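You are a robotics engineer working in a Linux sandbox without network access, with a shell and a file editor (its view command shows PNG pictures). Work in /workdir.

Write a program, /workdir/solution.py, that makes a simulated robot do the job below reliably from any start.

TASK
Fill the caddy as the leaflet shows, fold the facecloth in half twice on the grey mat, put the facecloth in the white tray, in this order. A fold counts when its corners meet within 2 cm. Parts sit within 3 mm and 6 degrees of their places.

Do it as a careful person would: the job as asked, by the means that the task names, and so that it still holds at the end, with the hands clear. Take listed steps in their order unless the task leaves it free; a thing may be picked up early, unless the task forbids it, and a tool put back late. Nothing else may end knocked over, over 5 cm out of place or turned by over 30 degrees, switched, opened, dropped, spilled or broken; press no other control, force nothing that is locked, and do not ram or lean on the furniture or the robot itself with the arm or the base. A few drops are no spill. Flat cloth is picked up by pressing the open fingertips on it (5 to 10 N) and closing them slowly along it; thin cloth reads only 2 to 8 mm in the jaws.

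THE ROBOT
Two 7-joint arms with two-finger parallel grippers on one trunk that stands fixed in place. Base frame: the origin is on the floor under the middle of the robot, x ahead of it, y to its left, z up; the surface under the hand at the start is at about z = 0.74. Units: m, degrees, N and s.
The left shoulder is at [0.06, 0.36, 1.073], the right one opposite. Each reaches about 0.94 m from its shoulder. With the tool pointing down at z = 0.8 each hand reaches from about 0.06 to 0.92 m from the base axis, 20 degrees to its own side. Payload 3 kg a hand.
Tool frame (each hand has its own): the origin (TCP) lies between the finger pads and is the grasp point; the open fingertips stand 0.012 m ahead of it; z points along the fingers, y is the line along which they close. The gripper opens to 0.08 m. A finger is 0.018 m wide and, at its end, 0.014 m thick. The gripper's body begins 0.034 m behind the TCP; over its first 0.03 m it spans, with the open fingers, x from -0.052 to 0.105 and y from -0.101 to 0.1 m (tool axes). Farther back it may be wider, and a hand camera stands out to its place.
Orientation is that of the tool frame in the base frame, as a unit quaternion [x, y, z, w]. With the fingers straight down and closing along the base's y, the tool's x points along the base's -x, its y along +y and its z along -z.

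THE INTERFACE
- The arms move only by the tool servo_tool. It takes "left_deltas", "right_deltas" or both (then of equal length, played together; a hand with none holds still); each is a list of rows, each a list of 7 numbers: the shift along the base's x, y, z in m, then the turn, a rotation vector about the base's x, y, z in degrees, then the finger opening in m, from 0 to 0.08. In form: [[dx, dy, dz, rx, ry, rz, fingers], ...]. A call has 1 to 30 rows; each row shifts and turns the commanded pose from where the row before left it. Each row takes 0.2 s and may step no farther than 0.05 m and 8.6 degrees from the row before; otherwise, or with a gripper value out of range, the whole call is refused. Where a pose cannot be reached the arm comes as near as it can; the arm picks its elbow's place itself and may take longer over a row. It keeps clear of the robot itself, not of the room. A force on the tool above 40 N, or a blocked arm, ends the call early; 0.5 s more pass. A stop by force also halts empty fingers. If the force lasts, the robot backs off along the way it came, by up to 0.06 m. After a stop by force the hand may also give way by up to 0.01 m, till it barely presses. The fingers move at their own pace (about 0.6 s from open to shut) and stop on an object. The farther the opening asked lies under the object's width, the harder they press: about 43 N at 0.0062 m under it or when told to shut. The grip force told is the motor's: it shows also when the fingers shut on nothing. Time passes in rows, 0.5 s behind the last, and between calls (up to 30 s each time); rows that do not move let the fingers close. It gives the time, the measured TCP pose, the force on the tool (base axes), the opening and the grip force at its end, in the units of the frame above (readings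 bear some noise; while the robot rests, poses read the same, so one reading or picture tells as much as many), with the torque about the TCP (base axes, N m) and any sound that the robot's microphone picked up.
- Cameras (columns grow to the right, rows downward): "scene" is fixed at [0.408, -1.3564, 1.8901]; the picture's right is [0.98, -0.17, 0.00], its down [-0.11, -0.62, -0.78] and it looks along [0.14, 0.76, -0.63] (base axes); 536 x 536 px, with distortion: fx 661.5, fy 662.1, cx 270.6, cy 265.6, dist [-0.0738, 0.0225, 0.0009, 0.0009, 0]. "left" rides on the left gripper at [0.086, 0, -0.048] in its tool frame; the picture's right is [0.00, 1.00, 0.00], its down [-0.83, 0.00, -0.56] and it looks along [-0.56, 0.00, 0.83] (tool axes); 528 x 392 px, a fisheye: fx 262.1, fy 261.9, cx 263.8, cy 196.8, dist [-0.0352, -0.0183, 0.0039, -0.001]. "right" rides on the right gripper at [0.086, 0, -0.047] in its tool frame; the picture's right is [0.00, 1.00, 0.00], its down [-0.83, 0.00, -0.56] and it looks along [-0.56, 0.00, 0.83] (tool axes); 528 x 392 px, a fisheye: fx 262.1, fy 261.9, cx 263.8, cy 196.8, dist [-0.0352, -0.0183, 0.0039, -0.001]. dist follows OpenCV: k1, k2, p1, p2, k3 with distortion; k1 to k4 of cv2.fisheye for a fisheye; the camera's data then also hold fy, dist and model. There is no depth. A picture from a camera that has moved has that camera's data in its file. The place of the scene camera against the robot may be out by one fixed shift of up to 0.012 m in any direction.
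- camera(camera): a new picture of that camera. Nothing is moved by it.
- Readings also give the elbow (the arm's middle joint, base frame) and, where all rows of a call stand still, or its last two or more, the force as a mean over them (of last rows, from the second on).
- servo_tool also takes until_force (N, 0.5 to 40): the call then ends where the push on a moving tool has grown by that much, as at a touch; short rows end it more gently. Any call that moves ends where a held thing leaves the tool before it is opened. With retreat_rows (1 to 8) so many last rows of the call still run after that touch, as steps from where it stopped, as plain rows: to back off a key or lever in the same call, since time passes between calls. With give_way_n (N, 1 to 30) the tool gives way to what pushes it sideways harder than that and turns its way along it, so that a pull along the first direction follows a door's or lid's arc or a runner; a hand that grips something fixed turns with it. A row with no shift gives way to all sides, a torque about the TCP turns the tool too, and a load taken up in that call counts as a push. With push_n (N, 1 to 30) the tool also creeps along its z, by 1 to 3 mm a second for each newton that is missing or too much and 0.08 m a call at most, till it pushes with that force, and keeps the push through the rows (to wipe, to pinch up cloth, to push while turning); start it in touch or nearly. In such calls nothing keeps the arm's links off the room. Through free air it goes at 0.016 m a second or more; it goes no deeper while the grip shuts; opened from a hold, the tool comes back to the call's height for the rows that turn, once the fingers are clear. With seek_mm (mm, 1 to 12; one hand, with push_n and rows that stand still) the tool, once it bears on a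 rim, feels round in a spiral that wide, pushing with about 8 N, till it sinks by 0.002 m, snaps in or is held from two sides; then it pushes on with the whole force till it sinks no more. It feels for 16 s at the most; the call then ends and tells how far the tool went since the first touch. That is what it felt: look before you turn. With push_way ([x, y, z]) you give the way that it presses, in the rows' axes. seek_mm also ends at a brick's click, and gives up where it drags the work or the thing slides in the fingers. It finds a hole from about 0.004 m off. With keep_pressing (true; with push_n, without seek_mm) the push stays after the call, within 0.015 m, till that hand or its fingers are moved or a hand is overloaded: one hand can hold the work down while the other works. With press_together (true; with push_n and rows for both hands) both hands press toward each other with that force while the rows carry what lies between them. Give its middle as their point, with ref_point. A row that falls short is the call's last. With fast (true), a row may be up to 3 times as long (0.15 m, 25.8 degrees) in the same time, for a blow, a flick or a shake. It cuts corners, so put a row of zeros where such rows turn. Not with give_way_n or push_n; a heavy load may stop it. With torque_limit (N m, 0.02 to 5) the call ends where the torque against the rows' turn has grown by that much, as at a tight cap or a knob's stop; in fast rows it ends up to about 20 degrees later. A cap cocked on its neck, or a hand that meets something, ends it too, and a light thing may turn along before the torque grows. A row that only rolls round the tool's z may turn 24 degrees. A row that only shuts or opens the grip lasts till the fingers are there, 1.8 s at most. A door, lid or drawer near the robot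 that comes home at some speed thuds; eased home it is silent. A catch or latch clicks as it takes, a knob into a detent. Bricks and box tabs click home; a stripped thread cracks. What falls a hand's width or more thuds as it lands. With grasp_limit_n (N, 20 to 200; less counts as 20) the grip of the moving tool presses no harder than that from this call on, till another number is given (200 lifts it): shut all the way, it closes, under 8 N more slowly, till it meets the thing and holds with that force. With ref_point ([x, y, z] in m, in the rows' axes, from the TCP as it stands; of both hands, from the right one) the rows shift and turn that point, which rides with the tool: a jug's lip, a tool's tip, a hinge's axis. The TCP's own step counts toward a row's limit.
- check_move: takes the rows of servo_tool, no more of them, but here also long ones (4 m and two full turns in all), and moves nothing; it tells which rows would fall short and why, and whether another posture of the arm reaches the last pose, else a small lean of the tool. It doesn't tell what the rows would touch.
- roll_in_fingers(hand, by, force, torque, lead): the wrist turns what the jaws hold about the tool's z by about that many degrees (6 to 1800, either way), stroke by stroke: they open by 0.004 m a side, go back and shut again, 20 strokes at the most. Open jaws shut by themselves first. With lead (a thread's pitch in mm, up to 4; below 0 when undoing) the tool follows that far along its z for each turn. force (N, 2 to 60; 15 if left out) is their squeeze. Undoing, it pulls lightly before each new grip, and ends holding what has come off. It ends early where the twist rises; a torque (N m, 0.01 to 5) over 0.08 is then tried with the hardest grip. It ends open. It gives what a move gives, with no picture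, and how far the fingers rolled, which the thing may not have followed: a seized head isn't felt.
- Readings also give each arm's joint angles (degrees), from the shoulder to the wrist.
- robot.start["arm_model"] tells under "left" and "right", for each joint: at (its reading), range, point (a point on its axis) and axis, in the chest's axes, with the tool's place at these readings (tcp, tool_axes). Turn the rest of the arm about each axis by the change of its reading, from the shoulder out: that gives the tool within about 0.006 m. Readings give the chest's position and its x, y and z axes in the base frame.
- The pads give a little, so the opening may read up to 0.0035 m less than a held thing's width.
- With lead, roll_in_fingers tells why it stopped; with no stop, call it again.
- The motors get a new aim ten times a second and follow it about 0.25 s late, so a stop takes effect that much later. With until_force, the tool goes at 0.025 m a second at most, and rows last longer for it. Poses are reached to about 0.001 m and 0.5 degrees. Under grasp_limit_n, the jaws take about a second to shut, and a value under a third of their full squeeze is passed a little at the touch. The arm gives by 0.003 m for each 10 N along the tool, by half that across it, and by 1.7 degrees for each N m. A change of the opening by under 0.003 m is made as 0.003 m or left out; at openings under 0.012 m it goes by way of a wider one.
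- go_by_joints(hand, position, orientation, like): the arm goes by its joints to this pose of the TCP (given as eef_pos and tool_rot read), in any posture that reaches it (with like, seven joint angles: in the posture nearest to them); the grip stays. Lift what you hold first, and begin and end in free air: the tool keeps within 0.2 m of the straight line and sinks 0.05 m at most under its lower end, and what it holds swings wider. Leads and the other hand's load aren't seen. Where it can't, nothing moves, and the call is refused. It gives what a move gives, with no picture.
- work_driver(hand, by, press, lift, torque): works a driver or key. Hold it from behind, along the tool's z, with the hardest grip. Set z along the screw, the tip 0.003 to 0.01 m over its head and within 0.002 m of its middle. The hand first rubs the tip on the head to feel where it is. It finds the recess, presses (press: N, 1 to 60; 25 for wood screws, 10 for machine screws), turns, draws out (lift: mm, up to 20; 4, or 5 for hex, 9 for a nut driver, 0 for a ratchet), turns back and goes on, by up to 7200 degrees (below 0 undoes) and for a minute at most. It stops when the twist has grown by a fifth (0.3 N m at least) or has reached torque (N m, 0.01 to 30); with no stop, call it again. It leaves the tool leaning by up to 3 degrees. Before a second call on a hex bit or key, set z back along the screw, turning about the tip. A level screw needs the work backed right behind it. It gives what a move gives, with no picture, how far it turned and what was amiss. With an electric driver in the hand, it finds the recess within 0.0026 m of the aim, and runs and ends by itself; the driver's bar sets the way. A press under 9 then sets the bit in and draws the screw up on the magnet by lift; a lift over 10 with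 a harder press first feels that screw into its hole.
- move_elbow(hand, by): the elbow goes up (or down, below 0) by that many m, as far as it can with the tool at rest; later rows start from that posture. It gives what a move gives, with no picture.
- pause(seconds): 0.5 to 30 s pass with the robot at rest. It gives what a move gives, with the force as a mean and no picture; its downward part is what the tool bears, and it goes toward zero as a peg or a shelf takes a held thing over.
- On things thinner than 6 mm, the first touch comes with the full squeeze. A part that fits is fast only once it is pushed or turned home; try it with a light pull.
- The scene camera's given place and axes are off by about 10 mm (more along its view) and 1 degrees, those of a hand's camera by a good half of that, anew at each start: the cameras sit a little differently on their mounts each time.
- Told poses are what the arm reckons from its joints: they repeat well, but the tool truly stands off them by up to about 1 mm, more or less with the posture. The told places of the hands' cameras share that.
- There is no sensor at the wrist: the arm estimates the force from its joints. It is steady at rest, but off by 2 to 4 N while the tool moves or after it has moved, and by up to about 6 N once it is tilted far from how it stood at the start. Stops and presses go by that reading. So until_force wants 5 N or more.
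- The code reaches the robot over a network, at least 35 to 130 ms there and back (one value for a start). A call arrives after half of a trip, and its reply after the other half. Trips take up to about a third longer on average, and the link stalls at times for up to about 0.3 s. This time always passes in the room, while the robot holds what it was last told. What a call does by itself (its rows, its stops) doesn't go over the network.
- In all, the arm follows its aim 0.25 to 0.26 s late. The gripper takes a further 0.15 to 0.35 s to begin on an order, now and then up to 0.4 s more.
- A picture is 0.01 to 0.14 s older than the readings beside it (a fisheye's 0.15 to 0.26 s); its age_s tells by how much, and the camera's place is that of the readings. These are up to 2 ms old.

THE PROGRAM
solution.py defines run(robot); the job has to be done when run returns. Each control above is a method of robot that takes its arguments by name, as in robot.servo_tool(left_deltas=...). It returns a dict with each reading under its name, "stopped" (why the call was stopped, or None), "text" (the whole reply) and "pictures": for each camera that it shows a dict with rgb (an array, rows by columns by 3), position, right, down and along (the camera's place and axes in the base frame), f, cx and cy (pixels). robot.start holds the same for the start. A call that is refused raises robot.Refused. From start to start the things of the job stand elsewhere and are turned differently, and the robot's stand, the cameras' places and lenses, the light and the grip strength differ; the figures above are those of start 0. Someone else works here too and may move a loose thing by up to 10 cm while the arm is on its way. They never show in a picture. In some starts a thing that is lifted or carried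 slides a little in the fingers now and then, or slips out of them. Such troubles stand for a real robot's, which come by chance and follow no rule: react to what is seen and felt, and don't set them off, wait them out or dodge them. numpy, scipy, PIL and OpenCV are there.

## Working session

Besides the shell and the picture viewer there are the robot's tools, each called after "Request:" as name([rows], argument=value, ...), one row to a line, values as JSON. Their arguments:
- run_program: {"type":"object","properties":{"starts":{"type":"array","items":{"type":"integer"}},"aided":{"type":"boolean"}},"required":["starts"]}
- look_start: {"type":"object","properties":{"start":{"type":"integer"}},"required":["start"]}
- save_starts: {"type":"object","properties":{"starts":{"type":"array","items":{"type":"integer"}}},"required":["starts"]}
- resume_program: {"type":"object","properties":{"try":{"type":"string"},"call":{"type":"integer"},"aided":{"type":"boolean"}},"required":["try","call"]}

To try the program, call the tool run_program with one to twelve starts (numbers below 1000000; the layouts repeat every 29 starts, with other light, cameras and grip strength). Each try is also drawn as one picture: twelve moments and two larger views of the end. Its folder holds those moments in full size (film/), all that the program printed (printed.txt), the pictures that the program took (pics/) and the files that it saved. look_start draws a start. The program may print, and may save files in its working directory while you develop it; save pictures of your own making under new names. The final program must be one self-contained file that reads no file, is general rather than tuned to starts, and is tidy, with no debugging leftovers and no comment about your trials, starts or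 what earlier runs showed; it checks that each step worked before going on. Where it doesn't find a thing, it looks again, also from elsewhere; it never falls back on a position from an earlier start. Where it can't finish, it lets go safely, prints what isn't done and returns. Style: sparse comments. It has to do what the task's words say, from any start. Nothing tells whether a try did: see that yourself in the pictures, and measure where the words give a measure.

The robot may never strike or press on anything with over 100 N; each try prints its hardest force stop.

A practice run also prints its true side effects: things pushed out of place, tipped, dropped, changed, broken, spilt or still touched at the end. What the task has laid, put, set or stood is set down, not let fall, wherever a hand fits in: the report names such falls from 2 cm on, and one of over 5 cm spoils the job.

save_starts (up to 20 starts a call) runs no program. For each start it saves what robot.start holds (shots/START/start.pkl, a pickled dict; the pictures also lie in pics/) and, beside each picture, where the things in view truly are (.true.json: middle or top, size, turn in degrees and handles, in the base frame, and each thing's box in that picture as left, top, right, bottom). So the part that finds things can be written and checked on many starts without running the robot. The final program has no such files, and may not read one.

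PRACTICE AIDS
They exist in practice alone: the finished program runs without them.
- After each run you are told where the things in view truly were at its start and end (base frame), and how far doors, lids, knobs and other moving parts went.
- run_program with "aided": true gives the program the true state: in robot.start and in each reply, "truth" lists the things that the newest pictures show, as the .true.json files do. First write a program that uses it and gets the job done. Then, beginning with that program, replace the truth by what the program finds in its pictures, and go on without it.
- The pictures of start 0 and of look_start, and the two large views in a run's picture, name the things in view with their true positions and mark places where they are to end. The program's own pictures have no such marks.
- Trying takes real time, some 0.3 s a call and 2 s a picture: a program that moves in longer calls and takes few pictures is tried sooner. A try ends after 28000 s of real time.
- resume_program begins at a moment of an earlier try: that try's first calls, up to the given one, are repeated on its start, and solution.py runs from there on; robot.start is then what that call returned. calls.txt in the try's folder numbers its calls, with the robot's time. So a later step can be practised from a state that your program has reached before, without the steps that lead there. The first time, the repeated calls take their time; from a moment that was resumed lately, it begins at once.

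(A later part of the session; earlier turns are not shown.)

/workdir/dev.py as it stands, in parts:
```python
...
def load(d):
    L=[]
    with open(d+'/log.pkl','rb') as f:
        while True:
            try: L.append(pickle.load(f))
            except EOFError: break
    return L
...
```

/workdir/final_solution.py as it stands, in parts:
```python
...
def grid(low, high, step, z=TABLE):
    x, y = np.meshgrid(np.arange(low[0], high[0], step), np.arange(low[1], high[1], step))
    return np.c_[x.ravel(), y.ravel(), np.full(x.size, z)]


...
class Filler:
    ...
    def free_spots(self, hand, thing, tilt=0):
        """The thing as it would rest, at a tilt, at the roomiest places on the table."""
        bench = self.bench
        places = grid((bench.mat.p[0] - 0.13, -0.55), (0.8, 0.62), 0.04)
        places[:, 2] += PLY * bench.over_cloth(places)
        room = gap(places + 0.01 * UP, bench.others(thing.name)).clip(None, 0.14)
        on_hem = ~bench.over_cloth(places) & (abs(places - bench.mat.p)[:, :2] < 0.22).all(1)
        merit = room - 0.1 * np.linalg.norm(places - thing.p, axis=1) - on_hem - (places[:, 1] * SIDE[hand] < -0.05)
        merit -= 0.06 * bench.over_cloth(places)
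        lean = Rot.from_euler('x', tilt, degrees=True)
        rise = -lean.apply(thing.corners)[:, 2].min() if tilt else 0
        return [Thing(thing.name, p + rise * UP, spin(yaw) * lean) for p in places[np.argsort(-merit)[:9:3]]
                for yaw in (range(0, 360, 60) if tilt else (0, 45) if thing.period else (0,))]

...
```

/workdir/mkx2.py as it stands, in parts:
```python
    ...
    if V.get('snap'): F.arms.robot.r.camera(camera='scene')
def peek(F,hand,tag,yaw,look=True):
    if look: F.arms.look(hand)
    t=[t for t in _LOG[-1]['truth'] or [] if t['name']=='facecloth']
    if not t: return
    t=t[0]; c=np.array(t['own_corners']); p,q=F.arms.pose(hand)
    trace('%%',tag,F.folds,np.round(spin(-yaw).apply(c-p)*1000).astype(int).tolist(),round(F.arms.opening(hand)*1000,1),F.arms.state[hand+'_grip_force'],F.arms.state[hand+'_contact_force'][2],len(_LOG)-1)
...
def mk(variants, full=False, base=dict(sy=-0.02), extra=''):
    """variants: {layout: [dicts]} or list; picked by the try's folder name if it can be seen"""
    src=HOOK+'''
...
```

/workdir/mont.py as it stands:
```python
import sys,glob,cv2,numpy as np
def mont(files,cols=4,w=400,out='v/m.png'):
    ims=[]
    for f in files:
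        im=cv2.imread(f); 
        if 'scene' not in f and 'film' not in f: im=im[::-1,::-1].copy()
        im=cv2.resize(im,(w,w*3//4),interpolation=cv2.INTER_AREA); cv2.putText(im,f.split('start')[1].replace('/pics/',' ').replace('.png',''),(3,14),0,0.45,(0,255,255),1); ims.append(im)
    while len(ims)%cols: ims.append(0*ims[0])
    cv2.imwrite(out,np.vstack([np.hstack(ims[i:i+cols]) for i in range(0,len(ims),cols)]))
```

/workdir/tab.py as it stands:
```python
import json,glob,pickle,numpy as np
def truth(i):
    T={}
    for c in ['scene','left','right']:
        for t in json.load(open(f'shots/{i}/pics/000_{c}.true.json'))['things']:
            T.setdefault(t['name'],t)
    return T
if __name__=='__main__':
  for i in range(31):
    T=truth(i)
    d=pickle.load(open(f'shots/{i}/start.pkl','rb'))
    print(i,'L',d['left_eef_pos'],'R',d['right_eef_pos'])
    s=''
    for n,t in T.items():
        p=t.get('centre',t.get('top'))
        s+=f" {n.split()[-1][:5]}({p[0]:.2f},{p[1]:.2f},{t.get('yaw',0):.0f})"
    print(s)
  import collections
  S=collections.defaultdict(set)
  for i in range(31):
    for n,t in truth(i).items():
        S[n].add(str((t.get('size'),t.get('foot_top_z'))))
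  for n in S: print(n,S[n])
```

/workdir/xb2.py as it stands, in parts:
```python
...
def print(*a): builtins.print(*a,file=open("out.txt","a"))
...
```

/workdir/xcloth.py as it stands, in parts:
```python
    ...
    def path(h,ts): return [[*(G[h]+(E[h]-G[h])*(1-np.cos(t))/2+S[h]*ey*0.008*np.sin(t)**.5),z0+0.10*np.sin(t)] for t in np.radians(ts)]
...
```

View /workdir/v/m.png

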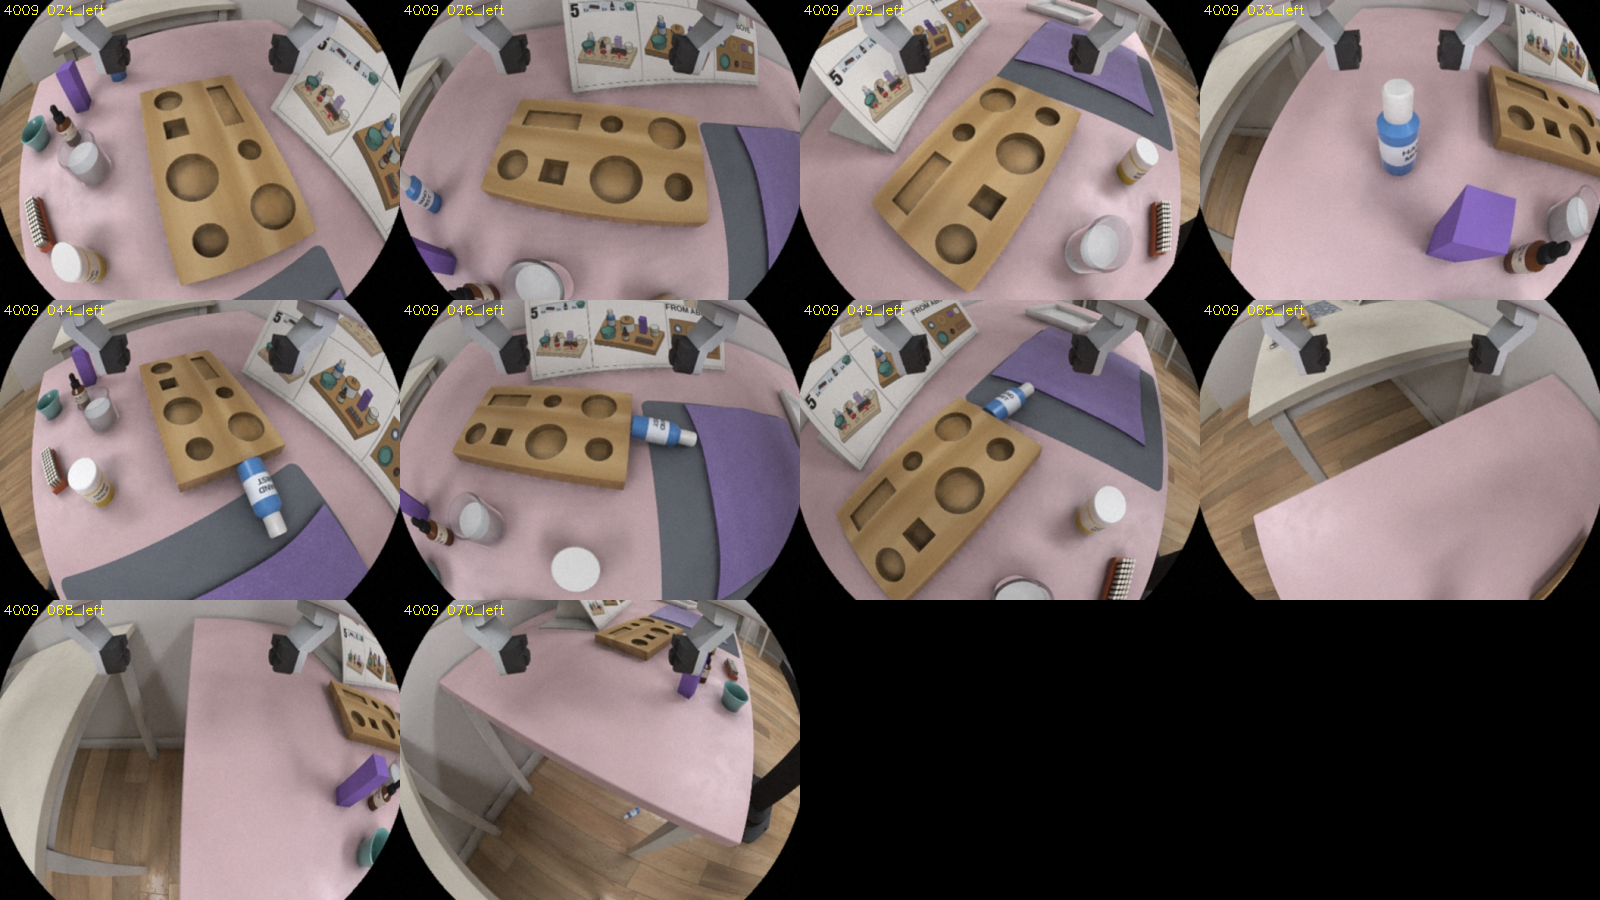

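```bash
cd /workdir && tail -32 runs/111_start4003/calls.txt | tr '\n' ';'; echo; tail -32 runs/111_start4004/calls.txt | tr '\n' ';'; ls runs/111_start4003/pics | tail -12; cat src/45_bench.py; python3 -c "
from mont import mont
import glob
f=sorted(glob.glob('runs/111_start4003/pics/*_right.png'))
mont(f[-8:],4,400)"
```

```text
206 426.4 s camera;207 429.3 s servo_tool;208 429.4 s camera;209 433.4 s servo_tool;210 434.4 s servo_tool;211 435.3 s servo_tool;212 437.9 s servo_tool;213 444.5 s servo_tool;214 451.1 s servo_tool;215 451.9 s servo_tool;216 453.5 s servo_tool;217 457.5 s servo_tool;218 457.6 s camera;219 463.6 s servo_tool;220 465.0 s servo_tool;221 467.4 s servo_tool;222 470.2 s servo_tool;223 472.5 s servo_tool;224 472.6 s camera;225 476.5 s servo_tool;226 480.9 s servo_tool;227 481.0 s camera;228 483.5 s servo_tool;229 488.7 s servo_tool;230 495.9 s servo_tool;231 497.6 s servo_tool;232 499.2 s servo_tool;233 503.2 s servo_tool;234 503.2 s camera;235 506.0 s servo_tool;236 506.1 s camera;237 508.5 s servo_tool;
208 437.7 s camera;209 440.5 s servo_tool;210 440.6 s camera;211 444.5 s servo_tool;212 445.5 s servo_tool;213 446.6 s servo_tool;214 449.1 s servo_tool;215 455.7 s servo_tool;216 462.3 s servo_tool;217 463.0 s servo_tool;218 464.6 s servo_tool;219 468.6 s servo_tool;220 468.6 s camera;221 474.7 s servo_tool;222 475.9 s servo_tool;223 478.5 s servo_tool;224 481.2 s servo_tool;225 483.2 s servo_tool;226 483.2 s camera;227 487.4 s servo_tool;228 491.4 s servo_tool;229 491.4 s camera;230 493.8 s servo_tool;231 499.1 s servo_tool;232 501.2 s servo_tool;233 503.0 s servo_tool;234 504.7 s servo_tool;235 508.6 s servo_tool;236 508.7 s camera;237 511.4 s servo_tool;238 511.4 s camera;239 513.8 s servo_tool;244_right.json
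244_right.png
256_right.json
256_right.png
262_right.json
262_right.png
265_right.json
265_right.png
273_right.json
273_right.png
275_right.json
275_right.png


CRUISE = 0.885
PLY = 0.005


class Bench:
    """What stands on the table, and how it is found."""

    def __init__(self, arms):
        self.arms = arms
        self.things = {name: Thing(name) for name in SHAPES}
        self.caddy, self.mat, self.tray = (self.things[name] for name in ('caddy', 'mat', 'tray'))
        self.found, self.seated = set(), []

    def others(self, *names):
        return [self.things[name] for name in self.things if name in self.found - {'mat', *names}]

    def back_edge(self):
        """How far ahead the table is known to be free of the leaflet."""
        return max(self.caddy.points()[:, 0].max(), self.mat.p[0] + 0.17) + 0.015

    def park(self, hand):
        arms = self.arms
        p, aside = arms.aim[hand][0], np.array([0.63, 0.5 * SIDE[hand], 1.0])
        if np.linalg.norm(p - aside) > 0.01:
            arms.move({hand: [(at(p, max(p[2], 0.93)), None, None), (aside, attitude(), 0.08)]})
        if arms.is_twisted(hand):
            arms.untwist(hand, aside, attitude())

    def let_go(self):
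        """Lower whatever the hands still hold till it rests, and draw the open fingers back."""
        arms = self.arms
        hands = [hand for hand in HANDS if arms.asked[hand] == 0]
        if hands:
            arms.move({hand: [(at(arms.aim[hand][0], TABLE + 0.025), None, None)] for hand in hands},
                      step=0.004, until_force=7)
            arms.move({hand: [(None, None, arms.opening(hand) + 0.02)] for hand in hands}, rest=4)
            arms.move({hand: [(arms.aim[hand][0] - arms.aim[hand][1].apply(0.06 * UP), None, None)] for hand in hands},
                      step=0.012)

    def view_from(self, hand, p, yaw=0, opening=0.08):
        """A picture from a pose, or from as near to it as the arm reaches."""
        p, q, now = np.array(p, float), attitude(yaw), self.arms.aim[hand][0]
        p[0] = min(p[0], self.back_edge() - 0.04) if 'caddy' in self.found else p[0]
        p -= unit(at(p - shoulder(hand), 0)) * max(0, 0.005 - spare_reach(hand, p, q))
        self.arms.move({hand: [(at(now, max(now[2], CRUISE)), None, None), (at(p, max(p[2], CRUISE)), q, opening),
                               (p, None, None)]}, rest=1)
        return self.arms.look(hand)

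    def views_round(self, hand, centre, height, opening=0.08):
        return [self.view_from(hand, at(centre[:2] - heading(yaw) * 0.3 * (height - 0.8), height), yaw, opening)
                for yaw in (60, 0, -60)]

    def locate(self, thing, views, centre, reach, least=0.55):
        """Look for a thing that stands near a point; gives whether it was found."""
        others, step = self.others(thing.name), 0.006 if thing.radius < 0.1 else 0.012
        places = grid(np.subtract(centre[:2], reach), np.add(centre[:2], reach), step)
        places[:, 2] = TABLE + PLY * (thing.radius < 0.1) * self.over_cloth(places)
        places = places[(gap(places + 0.004 * UP, others) > 0.006) & self.over_table(places)]
        result = standing(thing, views, places, step, others)
        if result.support > least:
            thing.take_pose(result)
            self.found.add(thing.name)
        return result.support > least

    def over_table(self, places):
        x, y, _ = (places - self.mat.p).T
        return (x > -0.185) & (x < 0.3) & (abs(y - 0.01) < 0.68)

    def over_cloth(self, places):
        return (abs(places - self.mat.p)[..., :2] < 0.135).all(-1)

    def survey(self):
        """Find everything, from other places too if the first pictures lack the mat, the tray or the caddy."""
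        for look, wanted in ((self.survey_right, {'mat', 'tray'}), (self.survey_left, {'caddy'})):
            for offset in np.array([(0, 0, 0), (0.03, -0.08, 0.03), (-0.03, 0.08, -0.03)]):
                if not wanted <= self.found:
                    look(offset)
            if not wanted <= self.found:
                raise Trouble(f'the {min(wanted - self.found)} was not found')
            self.park('right')

    def survey_right(self, offset):
        views = [self.view_from('right', p + offset, yaw) for p, yaw in
                 (((0.6, -0.22, 1.02), 0), ((0.68, -0.33, 0.98), 65), ((0.62, -0.02, 1.0), -55))]
        places = grid((0.6, -0.32), (0.86, 0.2), 0.014)
        search(self.mat, views, places, 0.014, [0])
        views += [self.view_from('right', at(self.mat.p + by, 0.91), yaw) for by, yaw in
                  (((-0.06, -0.1, 0), -25), ((-0.03, -0.16, 0), 60))]
        calibrate(self.arms.eyes['right'], views, self.mat, places, [0], [0])
        if self.mat.support > 0.3:
            self.found.add('mat')
            self.locate(self.tray, views, self.mat.p + (0.08, -0.4, 0), 0.18, 0.4)
            self.locate(self.things['lid'], views, self.mat.p + (0, -0.3, 0), (0.22, 0.38))

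    def survey_left(self, offset):
        views = [self.view_from('left', p + offset, yaw) for p, yaw in
                 (((0.68, 0.5, 1.0), -65), ((0.58, 0.34, 1.02), 0), ((0.68, 0.24, 1.0), 65))]
        places = grid((0.58, 0.0), (0.95, 0.62), 0.014)
        search(self.caddy, views, places, 0.014)
        views += [self.view_from('left', at(self.caddy.p + (-0.03, -0.01 * side, 0), 0.89), 65 * side)
                  for side in (1, 0, -1)]
        calibrate(self.arms.eyes['left'], views, self.caddy, places, None, [0, 180])
        if self.caddy.support > 0.6:
            self.found.add('caddy')
            for name in ('bottle', 'block', 'bowl', 'dropper', 'brush', 'tub', 'jar'):
                self.locate(self.things[name], views[:3], self.mat.p + (0, 0.35, 0), (0.22, 0.36))

    def track_caddy(self, views):
        """Fit the caddy where it was, or else search round there; what is in it goes along."""
        caddy, others = self.caddy.copy(), self.others('caddy')
        if fit(caddy, views, ON_TABLE, (6, 3, 2), others) < 0.5:
            places = grid(self.caddy.p - 0.13, self.caddy.p + 0.13, 0.012)
            yaws = self.caddy.yaw + np.arange(-45, 46, 15)
            caddy = standing(caddy, views, places, 0.012, self.others('caddy', *self.seated), yaws)
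        if caddy.support < 0.5:
            return False
        self.caddy.take_pose(caddy)
        for name in self.seated:
            self.things[name].take_pose(seat_of(name, caddy))
        return True

    def track_tray(self, views):
        """Fit the tray where it was, or else search round there, leaving aside what the cloth hides."""
        for view in views:
            view.known_clear = view.clear * (cv2.dilate(view.share['cloth'], np.ones((7, 7))) < 0.5)
        tray = self.tray.copy()
        if fit(tray, views, ON_TABLE, (8, 5, 3, 2)) > 0.5:
            self.tray.take_pose(tray)
        else:
            self.locate(self.tray, views, self.tray.p, 0.13, 0.4)

    def is_there(self, thing, view):
        """Fit a standing thing near where it is thought to be; gives whether it is there."""
        fits = [thing.copy(), thing.copy()]
        for guess, reaches in zip(fits, ((3, 3, 2), (10, 5, 3, 2))):
            fit(guess, [view], ON_TABLE, reaches, self.others(thing.name))
        guess = max(fits, key=lambda result: result.support)
        trace('there', thing.name, fits[0].support, fits[1].support, (guess.p - thing.p) * 1000)
        if guess.support < 0.45 or likeness(guess, [view], guess.p[None], guess.q)[0] < 0.2:
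            return False
        thing.take_pose(guess)
        return True

    def is_seated(self, thing, views):
        """Whether the pictures show a thing upright and all the way down in its place in the caddy."""
        seat, others = seat_of(thing.name, self.caddy), self.others(thing.name)
        fits = [Thing(thing.name, seat.p + rise * UP, seat.q, seat.sunk - rise) for rise in (0, seat.sunk)]
        for guess in fits:
            fit(guess, views, (0.002, 0.002, 0.003, 4, 6, 3), (4, 3, 2), others, axes=seat.q)
        seen = max(fits, key=lambda guess: guess.support + 0.05 * (guess is fits[0]))
        off = np.linalg.norm(seen.middle - seat.middle)
        trace('seen', thing.name, seen.support, fits[1].support, off * 1000, seen.tilt)
        if seen.support < 0.55 or off > 0.004 or seen.tilt > (10 if thing.name == 'brush' else 4.5):
            return False
        thing.take_pose(seat)
        self.found.add(thing.name)
        return True

    def neighbours_moved(self, view, target):
        """Find anew the loose things near the target that are plainly no longer where they were."""
        moved = False
        for thing in self.others(target.name, 'caddy', 'tray', *self.seated):
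            was = thing.p
            if np.linalg.norm(was - target.p) < 0.2 and thing.tilt < 1 and view.shows(thing, self.others(thing.name)):
                if likeness(thing, [view], was[None], thing.q)[0] < 0.1 and self.locate(thing, [view], was, 0.12, 0.7):
                    trace('neighbour', thing.name, (thing.p - was) * 1000)
                    moved |= np.linalg.norm(thing.p - was) > 0.008
        return moved

    def find(self, hand, thing):
        """Look from several sides for a thing, however it stands or lies, first near where it last was."""
        self.found.discard(thing.name)
        known = thing.p[0] > 0.3
        centre = thing.middle if known else self.mat.p + (-0.035, 0.3 * SIDE[hand], 0)
        for reach, height in ((0.13, 0.9), (0.3, 1.0)) if known else ((0.38, 1.0),):
            views = self.views_round(hand, centre, height)
            if hand == 'left' and self.track_caddy(views) and thing.sunk and self.is_seated(thing, views):
                return
            if self.locate(thing, views, centre, reach, 0.75):
                return
            others = self.others(thing.name)
            on_table, seat = Thing(thing.name), seat_of(thing.name, self.caddy)
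            self.locate(on_table, views, centre, reach)
            self.found.discard(thing.name)
            on_caddy = standing(thing, views, self.caddy.world(grid((-0.115, -0.065), (0.12, 0.07), 0.006, 0.024)),
                                0.006, others)
            guesses = [Thing(thing.name, seat.p + share * seat.sunk * UP, seat.q) for share in (0.5, 1)]
            anyhow = fallen(thing, views, centre, reach, self.over_table, others, guesses)
            thing.take_pose(max(on_table, on_caddy, anyhow, key=lambda found: found.support - 0.06 * (found is anyhow)))
            trace('find', thing.name, on_table.support, on_caddy.support, anyhow.support, anyhow.middle * 1000, anyhow.tilt)
            if thing.support > 0.55:
                if thing.name == 'block' and thing.tilt > 90:
                    thing.place(thing.middle, thing.q * Rot.from_euler('x', np.pi))
                self.found.add(thing.name)
                return
        thing.take_pose(Thing(thing.name))
        raise Trouble(f'the {thing.name} was not found')
```

View /workdir/v/m.png

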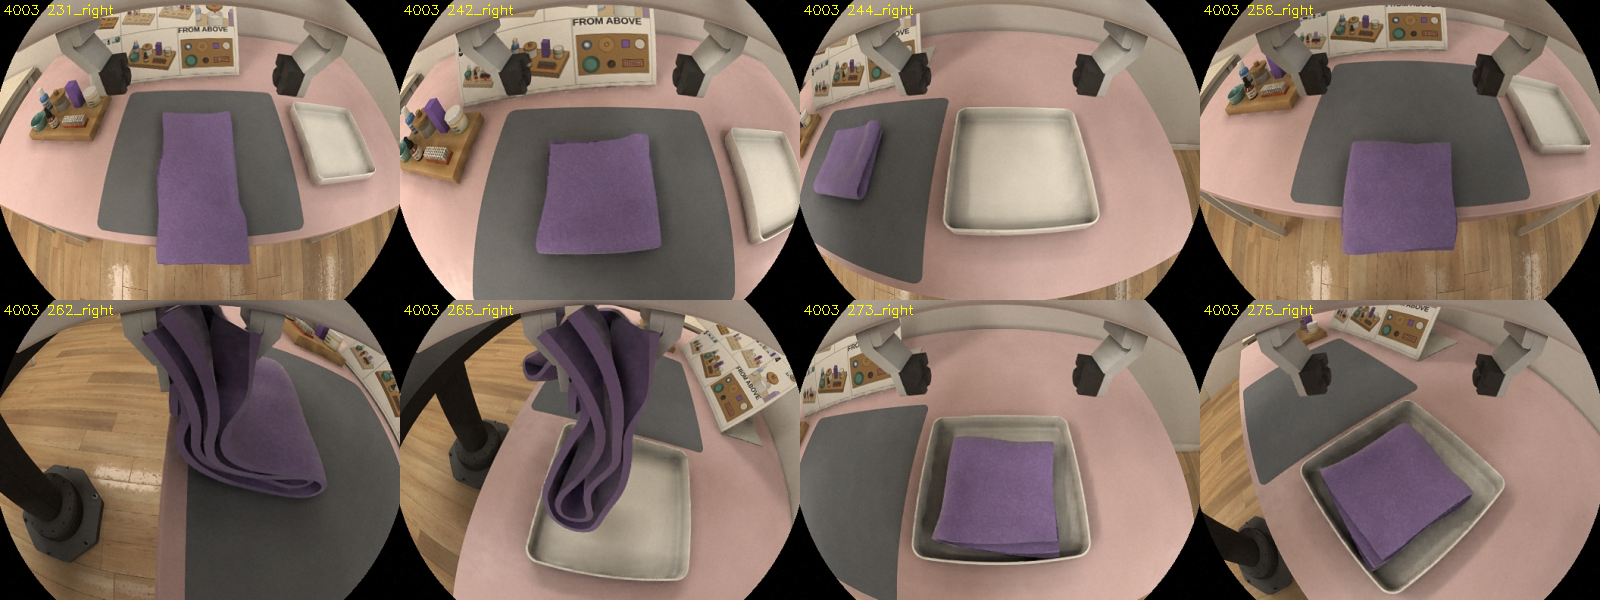

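```bash
cd /workdir && python3 - <<'E'
s=open('src/50_fill.py').read() if __import__('os').path.exists('src/50_fill.py') else None
import glob
f=glob.glob('src/50_*.py')[0]; s=open(f).read()
s=s.replace("places = grid((bench.mat.p[0] - 0.13, -0.55), (0.8, 0.62), 0.04)","places = grid(bench.mat.p[:2] - (0.13, 0.44), (0.8, bench.mat.p[1] + 0.53), 0.04)")
open(f,'w').write(s)
E
grep -n "grid(" src/*.py | cut -c1-170; sed -n '/def rows/,$p' src/30_arms.py; cat mk.sh; ls *.py | tr '\n' ' '
```

```text
src/20_vision.py:85:        x, y = np.meshgrid(np.arange(0.56, 0.88, 0.004), np.arange(-0.3, 0.3, 0.004) + self.p[1])
src/25_search.py:47:def grid(low, high, step, z=TABLE):
src/25_search.py:48:    x, y = np.meshgrid(np.arange(low[0], high[0], step), np.arange(low[1], high[1], step))
src/25_search.py:59:        places = grid(thing.p - 1.5 * step, thing.p + 1.6 * step, step / 3, thing.p[2])
src/45_bench.py:58:        places = grid(np.subtract(centre[:2], reach), np.add(centre[:2], reach), step)
src/45_bench.py:87:        places = grid((0.6, -0.32), (0.86, 0.2), 0.014)
src/45_bench.py:100:        places = grid((0.58, 0.0), (0.95, 0.62), 0.014)
src/45_bench.py:114:            places = grid(self.caddy.p - 0.13, self.caddy.p + 0.13, 0.012)
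src/45_bench.py:187:            on_caddy = standing(thing, views, self.caddy.world(grid((-0.115, -0.065), (0.12, 0.07), 0.006, 0.024)),
src/50_caddy.py:130:        places = grid(bench.mat.p[:2] - (0.13, 0.44), (0.8, bench.mat.p[1] + 0.53), 0.04)
src/55_outline.py:27:    points = np.stack(np.meshgrid(steps, steps), -1) + centre[:2]
src/55_outline.py:42:        points = np.stack(np.meshgrid(steps, steps), -1) + guess
    def rows(self, paths, step, rest):
        rows = {hand: [] for hand in paths}
        for leg in zip(*paths.values()):
            starts, count = dict(self.aim), 1
            for hand, (p, q, opening) in zip(paths, leg):
                p0, q0 = starts[hand]
                self.aim[hand] = p, q = p0 if p is None else np.array(p, float), q0 if q is None else q
                count = max(count, int(np.ceil(np.linalg.norm(p - p0) / step - 1e-6)), turning(hand, q0, q)[0])
                if opening is not None:
                    self.asked[hand] = float(np.clip(opening, 0, 0.08))
            for hand in paths:
                (p0, q0), (p, q) = starts[hand], self.aim[hand]
                way = turning(hand, q0, q, count)[1]
                rows[hand] += [[*((p - p0) / count), *(b * a.inv()).as_rotvec(degrees=True), self.asked[hand]]
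                               for a, b in zip(way, way[1:])]
        return {hand: rows[hand] + [[0] * 6 + [self.asked[hand]]] * rest for hand in paths}

    def move(self, paths, step=0.04, rest=0, **options):
        """Follow waypoints (position, attitude, opening; None keeps it). Gives why it ended early, or None."""
        rows, halted = self.rows(paths, step, rest), False
        for i in range(0, len(rows[next(iter(paths))]), 30):
            self.call('servo_tool', **{hand + '_deltas': rows[hand][i:i + 30] for hand in paths}, **options)
            halted = 'out of reach' in self.state['text']
            if halted or self.state['stopped']:
                break
        why, pushing = self.state['stopped'], 'push_n' in options
        for hand in paths:
            p, q = self.pose(hand)
            off, turned = np.linalg.norm(p - self.aim[hand][0]), (q * self.aim[hand][1].inv()).magnitude()
            free = np.linalg.norm(self.state[hand + '_contact_force']) < 5
            if not pushing and (off > (0.008 if halted else 0.02) or turned > 0.07):
                trace('short', hand, (p - self.aim[hand][0]) * 1000, np.degrees(turned), why, self.state[hand + '_joint angles'])
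                why = why or 'the arm fell short'
            if why or halted or pushing or (free and off > 0.0015):
                self.aim[hand] = (p, q)
        return why

    def go(self, hand, p=None, q=None, opening=None, **options):
        return self.move({hand: [(p, q, opening)]}, **options)

    def travel(self, paths, **options):
        why = self.move(paths, **options)
        if why:
            raise Trouble(why)

    def is_twisted(self, hand):
        """Whether the shoulder or the wrist has swung round towards the end of its range."""
        first, second, _, _, fifth, sixth, _ = self.state[hand + '_joint angles']
        return abs(first) > 100 or second < -30 or (abs(fifth) > 120 and sixth < 0)

    def untwist(self, hand, p, q):
        trace('UNTWIST', hand, self.state[hand + '_joint angles'])
        self.call('go_by_joints', hand=hand, position=p.tolist(), orientation=q.as_quat().tolist(),
                  like=[0, 10, 0, 115, 0, 55, 0])
        self.aim[hand] = self.pose(hand)

    def shift(self, hand, by, **options):
        return self.go(hand, self.aim[hand][0] + by, **options)
#!/bin/sh
cd /workdir; cat src/*.py "$@" tail.py > solution.py; python3 -m py_compile solution.py
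ba.py ba2.py cam.py cand_111.py col.py crop.py d3.py dev.py e1.py e2.py e3.py e5.py ed.py final.py final_solution.py fl.py fl2.py fl3.py good_093.py good_099.py mg.py mkx.py mkx2.py mont.py r1.py r2.py sc.py sd.py show.py showm.py sideview.py sm.py sol_keep.py solution.py sp.py sv.py sv2.py sv3.py t.py t1.py t10.py t100.py t101.py t102.py t103.py t11.py t12.py t13.py t14.py t15.py t16.py t17.py t18.py t19.py t2.py t20.py t21.py t22.py t23.py t24.py t3.py t30.py t31.py t32.py t33.py t34.py t35.py t36.py t37.py t4.py t40.py t41.py t42.py t43.py t44.py t45.py t46.py t47.py t48.py t49.py t5.py t6.py t7.py t8.py t9.py t96.py t98.py t99.py tab.py tail.py tr.py trace.py tv.py tv2.py un.py vw.py wh.py x1.py x10.py x2.py x3.py x4.py x5.py x6.py x7.py x8.py x9.py xb2.py xbase.py xc.py xcloth.py xkey.py xo.py xr.py xs.py xs0.py 
```

```bash
cd /workdir && cat tail.py | head -60; sed -i 's/def peek(F,hand,tag,yaw,look=True):/def peek(F,hand,tag,yaw,look=False):/' mkx2.py; python3 -c "from mkx2 import mk; mk({},full=True,base={})"
```

```text
import pickle, inspect, traceback
np.set_printoptions(precision=1,suppress=True,linewidth=200)
_LOG=[]; _T=[0.0]; _B=[None]
def trace(*a):
    with open('out.txt','a') as f: print(f'{_T[0]:.1f}',*[round(float(x),3) if isinstance(x,(float,np.floating)) else x for x in a],file=f)
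class _Spy:
    def __init__(s,r): s.r=r; s.Refused=r.Refused; s.start=r.start; s.st=r.start; s.n=0
    def __getattr__(s,name):
        def call(**k):
            a=getattr(s.r,name)(**k); s.n+=1; st=[f.function for f in inspect.stack(0)[1:8]]
            who=next((f for f in st if f not in('call','look','move','go','travel','shift','view_from','views_round','<listcomp>','<dictcomp>')),'')
            if name=='camera':
                b=_B[0]; fr=[f.frame.f_locals for f in inspect.stack(0)[1:8]]; th=next((f['thing'].name for f in fr if isinstance(f.get('thing'),Thing)),'')
                _LOG.append(dict(tag=who,thing=th,n=s.n,cam=k['camera'],pic=a['pictures'][k['camera']],st={u:v for u,v in s.st.items() if u not in('pictures','truth')},truth=a.get('truth'),
                   eye={h:(e.error,e.table) for h,e in b.arms.eyes.items()},things={n:(t.p,t.q.as_quat()) for n,t in b.things.items() if n in b.found},hold=None))
                with open('log.pkl','ab') as f: pickle.dump(_LOG[-1],f)
                trace('  pic',len(_LOG)-1,'call',s.n,who,th)
            elif 'time' in a:
                s.st=a; _T[0]=a['time']
                if name!='servo_tool' or a['stopped'] and 'until_force' not in k or 'push_n' in k:
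                    trace('  call',s.n,who,*[f"{h[0]} {a[h+'_eef_pos']} F{a[h+'_contact_force']} op{a[h+'_opening']} g{a[h+'_grip_force']}" for h in HANDS if h+'_deltas' in k],(a['stopped'] or '')[:60])
            return a
        return call
_init=Bench.__init__
def _i(s,*a): _B[0]=s; _init(s,*a)
Bench.__init__=_i
_run=run
def run(robot):
    try: _run(_Spy(robot))
    except Exception: trace(traceback.format_exc()); print(traceback.format_exc()[-90:])
```

Request:
run_program(starts=[4003,4009], aided=true)

```text
start 4003: the program ran to its end; ended at 459 s after 227 calls; force stops 0; side effects: none; picture: runs/112_start4003/film.png
truly, at the start (base frame, m): manicure caddy middle [0.786, 0.289, 0.752], turned -92.0 degrees; hand mist bottle middle [0.78, 0.509, 0.783], turned 40.0 degrees; cotton pad jar middle [0.666, 0.262, 0.765], turned -81.0 degrees; buffer block middle [0.603, 0.486, 0.782], turned 55.0 degrees; hand balm tub middle [0.664, 0.162, 0.766], turned -11.0 degrees; finger bowl middle [0.611, 0.36, 0.757], turned -122.0 degrees; cuticle oil dropper middle [0.556, 0.249, 0.775], turned -162.0 degrees; scrubbing brush middle [0.592, 0.165, 0.752], turned 128.0 degrees; wooden jar lid middle [0.55, -0.371, 0.753], turned 26.0 degrees; facecloth middle [0.721, -0.085, 0.743], its own corners [[0.601, 0.093, 0.743], [0.553, -0.205, 0.743], [0.832, -0.256, 0.743], [0.88, 0.041, 0.744]], 100% lying open; grey mat top [0.695, -0.06, 0.74], turned -90.0 degrees; tray top [0.704, -0.372, 0.744], turned -90.0 degrees; white tray middle [0.704, -0.372, 0.755], turned -90.0 degrees
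truly, at the end (base frame, m): manicure caddy middle [0.786, 0.289, 0.752], turned -92.0 degrees; hand mist bottle middle [0.822, 0.374, 0.794], turned 31.0 degrees; cotton pad jar middle [0.817, 0.31, 0.777], turned -110.0 degrees; buffer block middle [0.817, 0.248, 0.79], turned -92.0 degrees; hand balm tub middle [0.815, 0.2, 0.778], turned 1.0 degrees; finger bowl middle [0.755, 0.365, 0.772], turned -162.0 degrees; cuticle oil dropper middle [0.751, 0.3, 0.787], turned -149.0 degrees; scrubbing brush middle [0.749, 0.228, 0.77], turned 88.0 degrees; wooden jar lid middle [0.818, 0.309, 0.808], turned 88.0 degrees; facecloth middle [0.701, -0.373, 0.756], its own corners [[0.618, -0.436, 0.753], [0.618, -0.431, 0.761], [0.63, -0.429, 0.765], [0.627, -0.431, 0.747]], 27% lying open; grey mat top [0.695, -0.06, 0.74], turned -90.0 degrees; tray top [0.704, -0.372, 0.744], turned -90.0 degrees; white tray middle [0.704, -0.372, 0.755], turned -90.0 degrees

start 4009: the program ran to its end; ended at 813 s after 396 calls; force stops 1, the hardest at 50 N; side effects: none; picture: runs/112_start4009/film.png
truly, at the start (base frame, m): manicure caddy middle [0.803, 0.163, 0.752], turned 81.0 degrees; hand mist bottle middle [0.731, 0.386, 0.783], turned -117.0 degrees; cotton pad jar middle [0.666, 0.211, 0.765], turned 91.0 degrees; buffer block middle [0.659, 0.341, 0.782], turned -15.0 degrees; hand balm tub middle [0.634, 0.101, 0.766], turned 119.0 degrees; finger bowl middle [0.569, 0.308, 0.757], turned 112.0 degrees; cuticle oil dropper middle [0.639, 0.275, 0.775], turned -141.0 degrees; scrubbing brush middle [0.569, 0.164, 0.752], turned -78.0 degrees; wooden jar lid middle [0.664, -0.465, 0.753], turned 122.0 degrees; facecloth middle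 [0.719, -0.202, 0.743], its own corners [[0.572, -0.046, 0.743], [0.573, -0.347, 0.743], [0.856, -0.352, 0.743], [0.856, -0.051, 0.744]], 100% lying open; grey mat top [0.695, -0.16, 0.74], turned -90.0 degrees; tray top [0.84, -0.488, 0.744], turned -106.0 degrees; white tray middle [0.84, -0.488, 0.755], turned -106.0 degrees
truly, at the end (base frame, m): manicure caddy middle [0.787, 0.163, 0.752], turned 80.0 degrees; hand mist bottle middle [0.741, 0.084, 0.794], turned -141.0 degrees; cotton pad jar middle [0.754, 0.146, 0.777], turned 154.0 degrees; buffer block middle [0.763, 0.207, 0.79], turned 80.0 degrees; hand balm tub middle [0.772, 0.255, 0.778], turned 137.0 degrees; finger bowl middle [0.569, 0.308, 0.757], turned 112.0 degrees; cuticle oil dropper middle [0.639, 0.275, 0.775], turned -141.0 degrees; scrubbing brush middle [0.563, 0.114, 0.752], turned -99.0 degrees; wooden jar lid middle [0.755, 0.146, 0.808], turned 164.0 degrees; facecloth middle [0.719, -0.202, 0.743], its own corners [[0.572, -0.046, 0.743], [0.573, -0.347, 0.743], [0.856, -0.352, 0.743], [0.856, -0.051, 0.744]], 100% lying open; grey mat top [0.695, -0.16, 0.74], turned -90.0 degrees; tray top [0.84, -0.488, 0.744], turned -106.0 degrees; white tray middle [0.84, -0.488, 0.755], turned -106.0 degrees
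Stopped, as the brush could not be put in its place. Not done: the brush is not in the caddy; the dropper is not in the caddy; the bowl is not in the caddy; the facecloth is not folded twice; the facecloth is not neatly in the tray.
```

```bash
cd /workdir; grep -v "  pic\| there\| carry" runs/112_start4009/out.txt | cut -c1-230 | head -75
```

```text
0.0 VAR {}
9.4   call 5 survey_right r [0.6233, -0.0386, 0.999] F[0.7, 1.7, -0.4] op0.0801 g0.0 stopped in row 18 (left hand): the force on the tool passed 
9.4 short right [  3.3 -18.6  -1. ] 5.776 stopped in row 18 (left hand): the force on the tool passed its limit at 50 N (the readings are from after the stop) (hand on the other arm); the commanded pose is now the measured one [26
28.8 short left [ 7.3 19.1 -0.5] 2.852 None [-8.4, 22.1, -6.7, 98.7, 3.2, 61.5, -79.4]
44.6 plan bottle (0.076, 0.018, 0, 0) 0.036 0.053
69.8 measure bottle 0.886 [ 0.3 -0.1  0. ]
74.9 down bottle 0 [-0.3 -0.4 -1.1] -1.836
79.1 seen bottle 0.978 0.636 0.814 0.103
79.1 plan jar (0.042, 0.05, 0, 0) 0.023 0.017
94.8 measure jar 0.76 [0.1 0.1 0. ]
99.9 down jar 0 [ 0.1 -0.   0.1] -15.024
99.9 pull 0.007 0.072 [-18.5   0.    0. ]
105.3 seen jar 0.91 0.605 0.94 0.359
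105.3 plan tub (0.044, 0.037, 0, 0) 0.034 0.021
118.8 short left [-137.6 -153.8   -3.8] 14.999 stopped in row 4 (left hand): the held thing left the tool; the commanded pose is now the measured one [13.5, 30.2, 11.3, 109.5, -8.8, 41.2, 4.9]
118.8 TROUBLE the tub slipped out
130.5 plan tub (0.044, 0.037, 0, 0) 0.034 0.021
147.2 measure tub 0.852 [-0.4  0.1  0. ]
152.5 down tub 0 [ 0.1 -0.1  0.1] -5.426
156.0 seen tub 0.866 0.565 0.384 0.159
156.0 plan block (0.072, 0.025, 0, 0) 0.019 0.023
173.6 measure block 0.524 [-0.1 -0.6  0. ]
179.0 down block 0 [ 0.3 -0.6 -0.1] -0.305
182.8 seen block 0.975 0.554 1.272 0.667
186.5 plan lid (0.029, 0.013, 0, 0) 0.019 0.024
212.2 plan lid (0.029, 0.013, 0, 0) 0.024 0.01
230.9 measure lid 0.661 [-1.   0.2  0. ]
235.3 down lid 0 [ 0.6 -0.1  7.1] 0.479
238.8 down lid 1 [1.4 1.7 7.2] 0.478
242.4 down lid 2 [-1.  -0.1  5.9] 0.477
246.0 down lid 3 [ 0.5 -1.1  6.5] 0.478
249.9 down lid 4 [ 2.  -0.2  6.7] 0.478
253.5 down lid 5 [-0.4  1.5  7.1] 0.478
257.0 down lid 6 [-0.5 -0.5  6.2] 0.478
260.7 down lid 7 [ 0.2 -1.7  6.6] 0.478
261.7 TROUBLE the lid does not go into its place
284.7 plan lid (0.029, 0.013, 0, 0) 0.019 0.01
302.2 measure lid 0.683 [-0.7  0.1  0. ]
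306.7 down lid 0 [ 0.1 -0.1  0.2] 3.563
310.7 seen lid 0.926 0.582 0.58 0.128
310.7 plan brush (0.026, 0.021, 0, -0.021) 0.016 0.004
328.6 measure brush 1.0 [0.1 0.4 0. ]
333.1 down brush 0 [ 0.2 -0.   0. ] -0.101
337.8 seen brush 0.933 0.783 4.454 1.332
337.8 TROUBLE the brush is not seen in its place
350.1 seen brush 0.931 0.89 1.357 11.826
350.1 find brush 0.0 0.764 0.898 [832.7 218.  773.8] 14.189
350.1 stand_up brush [832.7 218.  773.8] 14.189 0 (0.026, 0.066, 90, -0.004) 0.004 0.013 0.009 0.038 [561.8 115.4 740. ] [ 0.1 -0.1 -1. ] [-0.2  0.2 -0.9]
380.7 short left [ 0.7 -0.5 23. ] 0.214 stopped in row 11 (left hand): the force on the tool changed by as much as was asked; the commanded pose now lies on the row's line, as far along as the tool got [21.3, 38.0, 6.4, 108.5, -12
394.8 plan brush (0.026, 0.021, 0, -0.021) 0.016 0.004
415.9 measure brush 1.0 [0.3 2.  0. ]
419.6 down brush 0 [0.4 0.1 9.4] -0.291
419.6 TROUBLE the brush does not go into its place
429.8 short left [ 0.8  0.  24.3] 0.169 stopped in row 9 (left hand): the force on the tool changed by as much as was asked; the commanded pose now lies on the row's line, as far along as the tool got [5.0, 33.1, 17.1, 124.0, -21.
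445.1 plan brush (0.026, 0.021, 0, -0.021) 0.016 0.004
462.6 TROUBLE the brush slipped out
476.3 find brush 0.0 0.817 0.888 [833.1 217.8 772.7] 15.243
476.3 stand_up brush [833.1 217.8 772.7] 15.243 0 (0.026, 0.066, 90, -0.004) 0.006 0.013 0.02 0.038 [561.8 115.4 740. ] [ 0.1 -0.  -1. ] [-0.2  0.2 -0.9]
505.9 short left [ 0.3  0.2 21.8] 0.0 stopped in row 9 (left hand): the force on the tool changed by as much as was asked; the commanded pose now lies on the row's line, as far along as the tool got [21.4, 37.6, 6.1, 109.1, -12.3,
520.1 plan brush (0.026, 0.021, 0, -0.021) 0.016 0.004
541.3 TROUBLE the brush slipped out
555.1 find brush 0.0 0.732 0.846 [829.1 218.3 772.9] 77.077
555.1 stand_up brush [829.1 218.3 772.9] 77.077 0 (0.014, 0.07, 90, 0) -0.005 -0.052 -1.254 -0.23 [561.8 115.4 740. ] [-0.3  0.  -1. ] [ 0.6 -0.6 -0.5]
555.1 stand_up brush [829.1 218.3 772.9] 77.077 90 (0.014, 0.07, 90, 0) -0.003 0.007 -0.011 0.029 [561.8 115.4 751.7] [ 0.  -0.1 -1. ] [-0.2  0.1 -1. ]
583.1 short left [ 1.2  0.5 21.6] 0.351 stopped in row 11 (left hand): the force on the tool changed by as much as was asked; the commanded pose now lies on the row's line, as far along as the tool got [18.0, 37.9, 8.0, 112.1, -8.
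597.1 plan brush (0.026, 0.021, 0, -0.021) 0.016 0.004
618.4 short left [-0.  -1.2 23.3] 0.336 stopped in row 4 (left hand): the held thing left the tool; the commanded pose is now the measured one [-0.8, 63.8, 17.9, 55.5, -18.0, 62.9, -84.4]
618.4 TROUBLE the brush slipped out
632.3 find brush 0.0 0.756 0.944 [832.6 217.2 772.9] 12.285
632.3 stand_up brush [832.6 217.2 772.9] 12.285 0 (0.026, 0.066, 90, -0.004) 0.004 0.013 0.01 0.038 [561.8 115.4 740. ] [ 0.1 -0.  -1. ] [-0.2  0.2 -0.9]
662.5 short left [ 0.6 -0.2 20.6] 0.283 stopped in row 11 (left hand): the force on the tool changed by as much as was asked; the commanded pose now lies on the row's line, as far along as the tool got [17.2, 38.5, 10.6, 108.5, -1
676.4 plan brush (0.026, 0.021, 0, -0.021) 0.016 0.004
697.8 measure brush 0.778 [-0.1 -0.7  0. ]
702.4 down brush 0 [ 0.   0.1 -0.2] -0.239
706.3 seen brush 0.891 0.891 5.373 1.021
```

```bash
cd /workdir && grep -v "  pic" runs/112_start4009/out.txt | cut -c1-200 | awk '$1>310 && $1<465 || $1>700' | grep -v short; python3 - <<'E'
import pickle
L=[];fh=open('/workdir/runs/112_start4009/log.pkl','rb')
try:
    while True: L.append(pickle.load(fh))
except EOFError: pass
last=None
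for i,e in enumerate(L):
    if e['st']['time']<305: continue
    t=[t for t in e['truth'] or [] if 'brush' in t['name']]
    if t:
        d={k:v for k,v in t[0].items() if k in('centre','yaw','tilt','up','top_z')}
        if d!=last: print(i,e['st']['time'],e['tag'],d,e['st']['left_eef_pos'],e['st']['left_opening'])
        last=d
print(L[0]['st']['left_eef_pos'],t)
E
```

```text
310.7 seen lid 0.926 0.582 0.58 0.128
310.7 plan brush (0.026, 0.021, 0, -0.021) 0.016 0.004
316.1 there brush 1.0 1.0 [-0.2 -0.1  0. ]
322.5 carry brush 852.0
328.6 measure brush 1.0 [0.1 0.4 0. ]
333.1 down brush 0 [ 0.2 -0.   0. ] -0.101
337.8 seen brush 0.933 0.783 4.454 1.332
337.8 TROUBLE the brush is not seen in its place
350.1 seen brush 0.931 0.89 1.357 11.826
350.1 find brush 0.0 0.764 0.898 [832.7 218.  773.8] 14.189
350.1 stand_up brush [832.7 218.  773.8] 14.189 0 (0.026, 0.066, 90, -0.004) 0.004 0.013 0.009 0.038 [561.8 115.4 740. ] [ 0.1 -0.1 -1. ] [-0.2  0.2 -0.9]
369.8 carry brush 854.806
394.8 plan brush (0.026, 0.021, 0, -0.021) 0.016 0.004
401.7 there brush 1.0 1.0 [-0.4  0.2  0. ]
408.1 carry brush 852.0
415.9 measure brush 1.0 [0.3 2.  0. ]
419.6 down brush 0 [0.4 0.1 9.4] -0.291
419.6 TROUBLE the brush does not go into its place
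421.0 carry brush 852.354
445.1 plan brush (0.026, 0.021, 0, -0.021) 0.016 0.004
450.1 there brush 1.0 1.0 [ 0.5 -0.3  0. ]
456.8 carry brush 852.0
462.6   call 246 carry l [0.8353, 0.2385, 0.8184] F[3.6, 0.5, 1.8] op0.0 g31.4 stopped in row 5 (left hand): the held thing left the tool; 
462.6 TROUBLE the brush slipped out
702.4 down brush 0 [ 0.   0.1 -0.2] -0.239
706.3 seen brush 0.891 0.891 5.373 1.021
706.3 TROUBLE the brush is not seen in its place
718.7 seen brush 0.922 0.879 2.002 11.058
718.7 find brush 0.0 0.874 0.913 [832.9 217.2 772.7] 14.338
718.7 stand_up brush [830.4 216.9 776. ] 0.0 0 (0.026, 0.066, 90, -0.004) 0.002 0.015 0.009 0.04 [561.8 115.4 740. ] [ 0.1 -0.  -1. ] [ 0.1 -0.1 -1. ]
735.6 carry brush 859.001
758.7 plan brush (0.026, 0.021, 0, -0.021) 0.016 0.004
766.1 there brush 0.976 0.976 [-0.1 -0.1  0. ]
772.5 carry brush 852.0
780.4 measure brush 0.75 [0.  0.3 0. ]
784.0 down brush 0 [0.2 0.  9. ] -0.029
784.0 TROUBLE the brush does not go into its place
785.4 carry brush 851.98
809.7 TROUBLE final the brush could not be put in its place
36 310.7 put_in {'centre': [0.569, 0.164, 0.752], 'yaw': -78.0, 'tilt': 0} [0.754, 0.1467, 0.8763] 0.0218
38 328.6 seat {'centre': [0.831, 0.219, 0.794], 'yaw': -100.0, 'tilt': 0} [0.8348, 0.2387, 0.8081] 0.018
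39 337.8 put_in {'centre': [0.832, 0.218, 0.77], 'yaw': -100.0, 'tilt': 0} [0.8358, 0.238, 0.8365] 0.0301
43 388.9 find {'centre': [0.559, 0.117, 0.752], 'yaw': 45.0, 'tilt': 0} [0.5466, 0.09, 0.8997] 0.0801
47 415.9 seat {'centre': [0.832, 0.22, 0.789], 'yaw': -100.0, 'tilt': 9} [0.8356, 0.2398, 0.8083] 0.018
48 421.0 recover {'centre': [0.832, 0.217, 0.805], 'yaw': -100.0, 'tilt': 9} [0.8356, 0.2369, 0.8233] 0.018
49 439.1 find {'centre': [0.562, 0.112, 0.752], 'yaw': -101.0, 'tilt': 0} [0.548, 0.0898, 0.9005] 0.0797
53 470.3 find {'centre': [0.831, 0.218, 0.77], 'yaw': -100.0, 'tilt': 0} [0.8176, 0.1919, 0.8997] 0.0799
56 514.0 find {'centre': [0.563, 0.115, 0.752], 'yaw': 45.0, 'tilt': 0} [0.5468, 0.0901, 0.8998] 0.0801
60 549.1 find {'centre': [0.832, 0.218, 0.773], 'yaw': -100.0, 'tilt': 17} [0.8163, 0.1924, 0.9007] 0.0801
63 590.9 find {'centre': [0.57, 0.109, 0.752], 'yaw': -120.0, 'tilt': 0} [0.5473, 0.0897, 0.9] 0.0792
67 626.3 find {'centre': [0.832, 0.218, 0.77], 'yaw': 80.0, 'tilt': 0} [0.8171, 0.1915, 0.9004] 0.0799
70 670.4 find {'centre': [0.564, 0.114, 0.752], 'yaw': -137.0, 'tilt': 0} [0.5472, 0.0892, 0.8998] 0.0801
74 697.8 seat {'centre': [0.831, 0.218, 0.794], 'yaw': 79.0, 'tilt': 0} [0.8348, 0.2393, 0.8082] 0.018
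75 706.3 put_in {'centre': [0.832, 0.218, 0.77], 'yaw': 79.0, 'tilt': 0} [0.8363, 0.239, 0.8389] 0.0299
79 752.7 find {'centre': [0.563, 0.113, 0.752], 'yaw': 45.0, 'tilt': 0} [0.5456, 0.0883, 0.8999] 0.0797
83 780.4 seat {'centre': [0.832, 0.218, 0.792], 'yaw': -100.0, 'tilt': 4} [0.8352, 0.2388, 0.808] 0.018
84 785.4 recover {'centre': [0.833, 0.217, 0.807], 'yaw': -100.0, 'tilt': 4} [0.8361, 0.2378, 0.8235] 0.018
85 803.7 find {'centre': [0.563, 0.114, 0.752], 'yaw': -99.0, 'tilt': 0} [0.5483, 0.0898, 0.8997] 0.0797
[0.562, 0.1304, 1.0105] [{'name': 'scrubbing brush', 'centre': [0.563, 0.114, 0.752], 'size': [0.07, 0.024, 0.024], 'yaw': -99.0, 'tilt': 0, 'foot_top_z': [0.74, 0.764]}]
```

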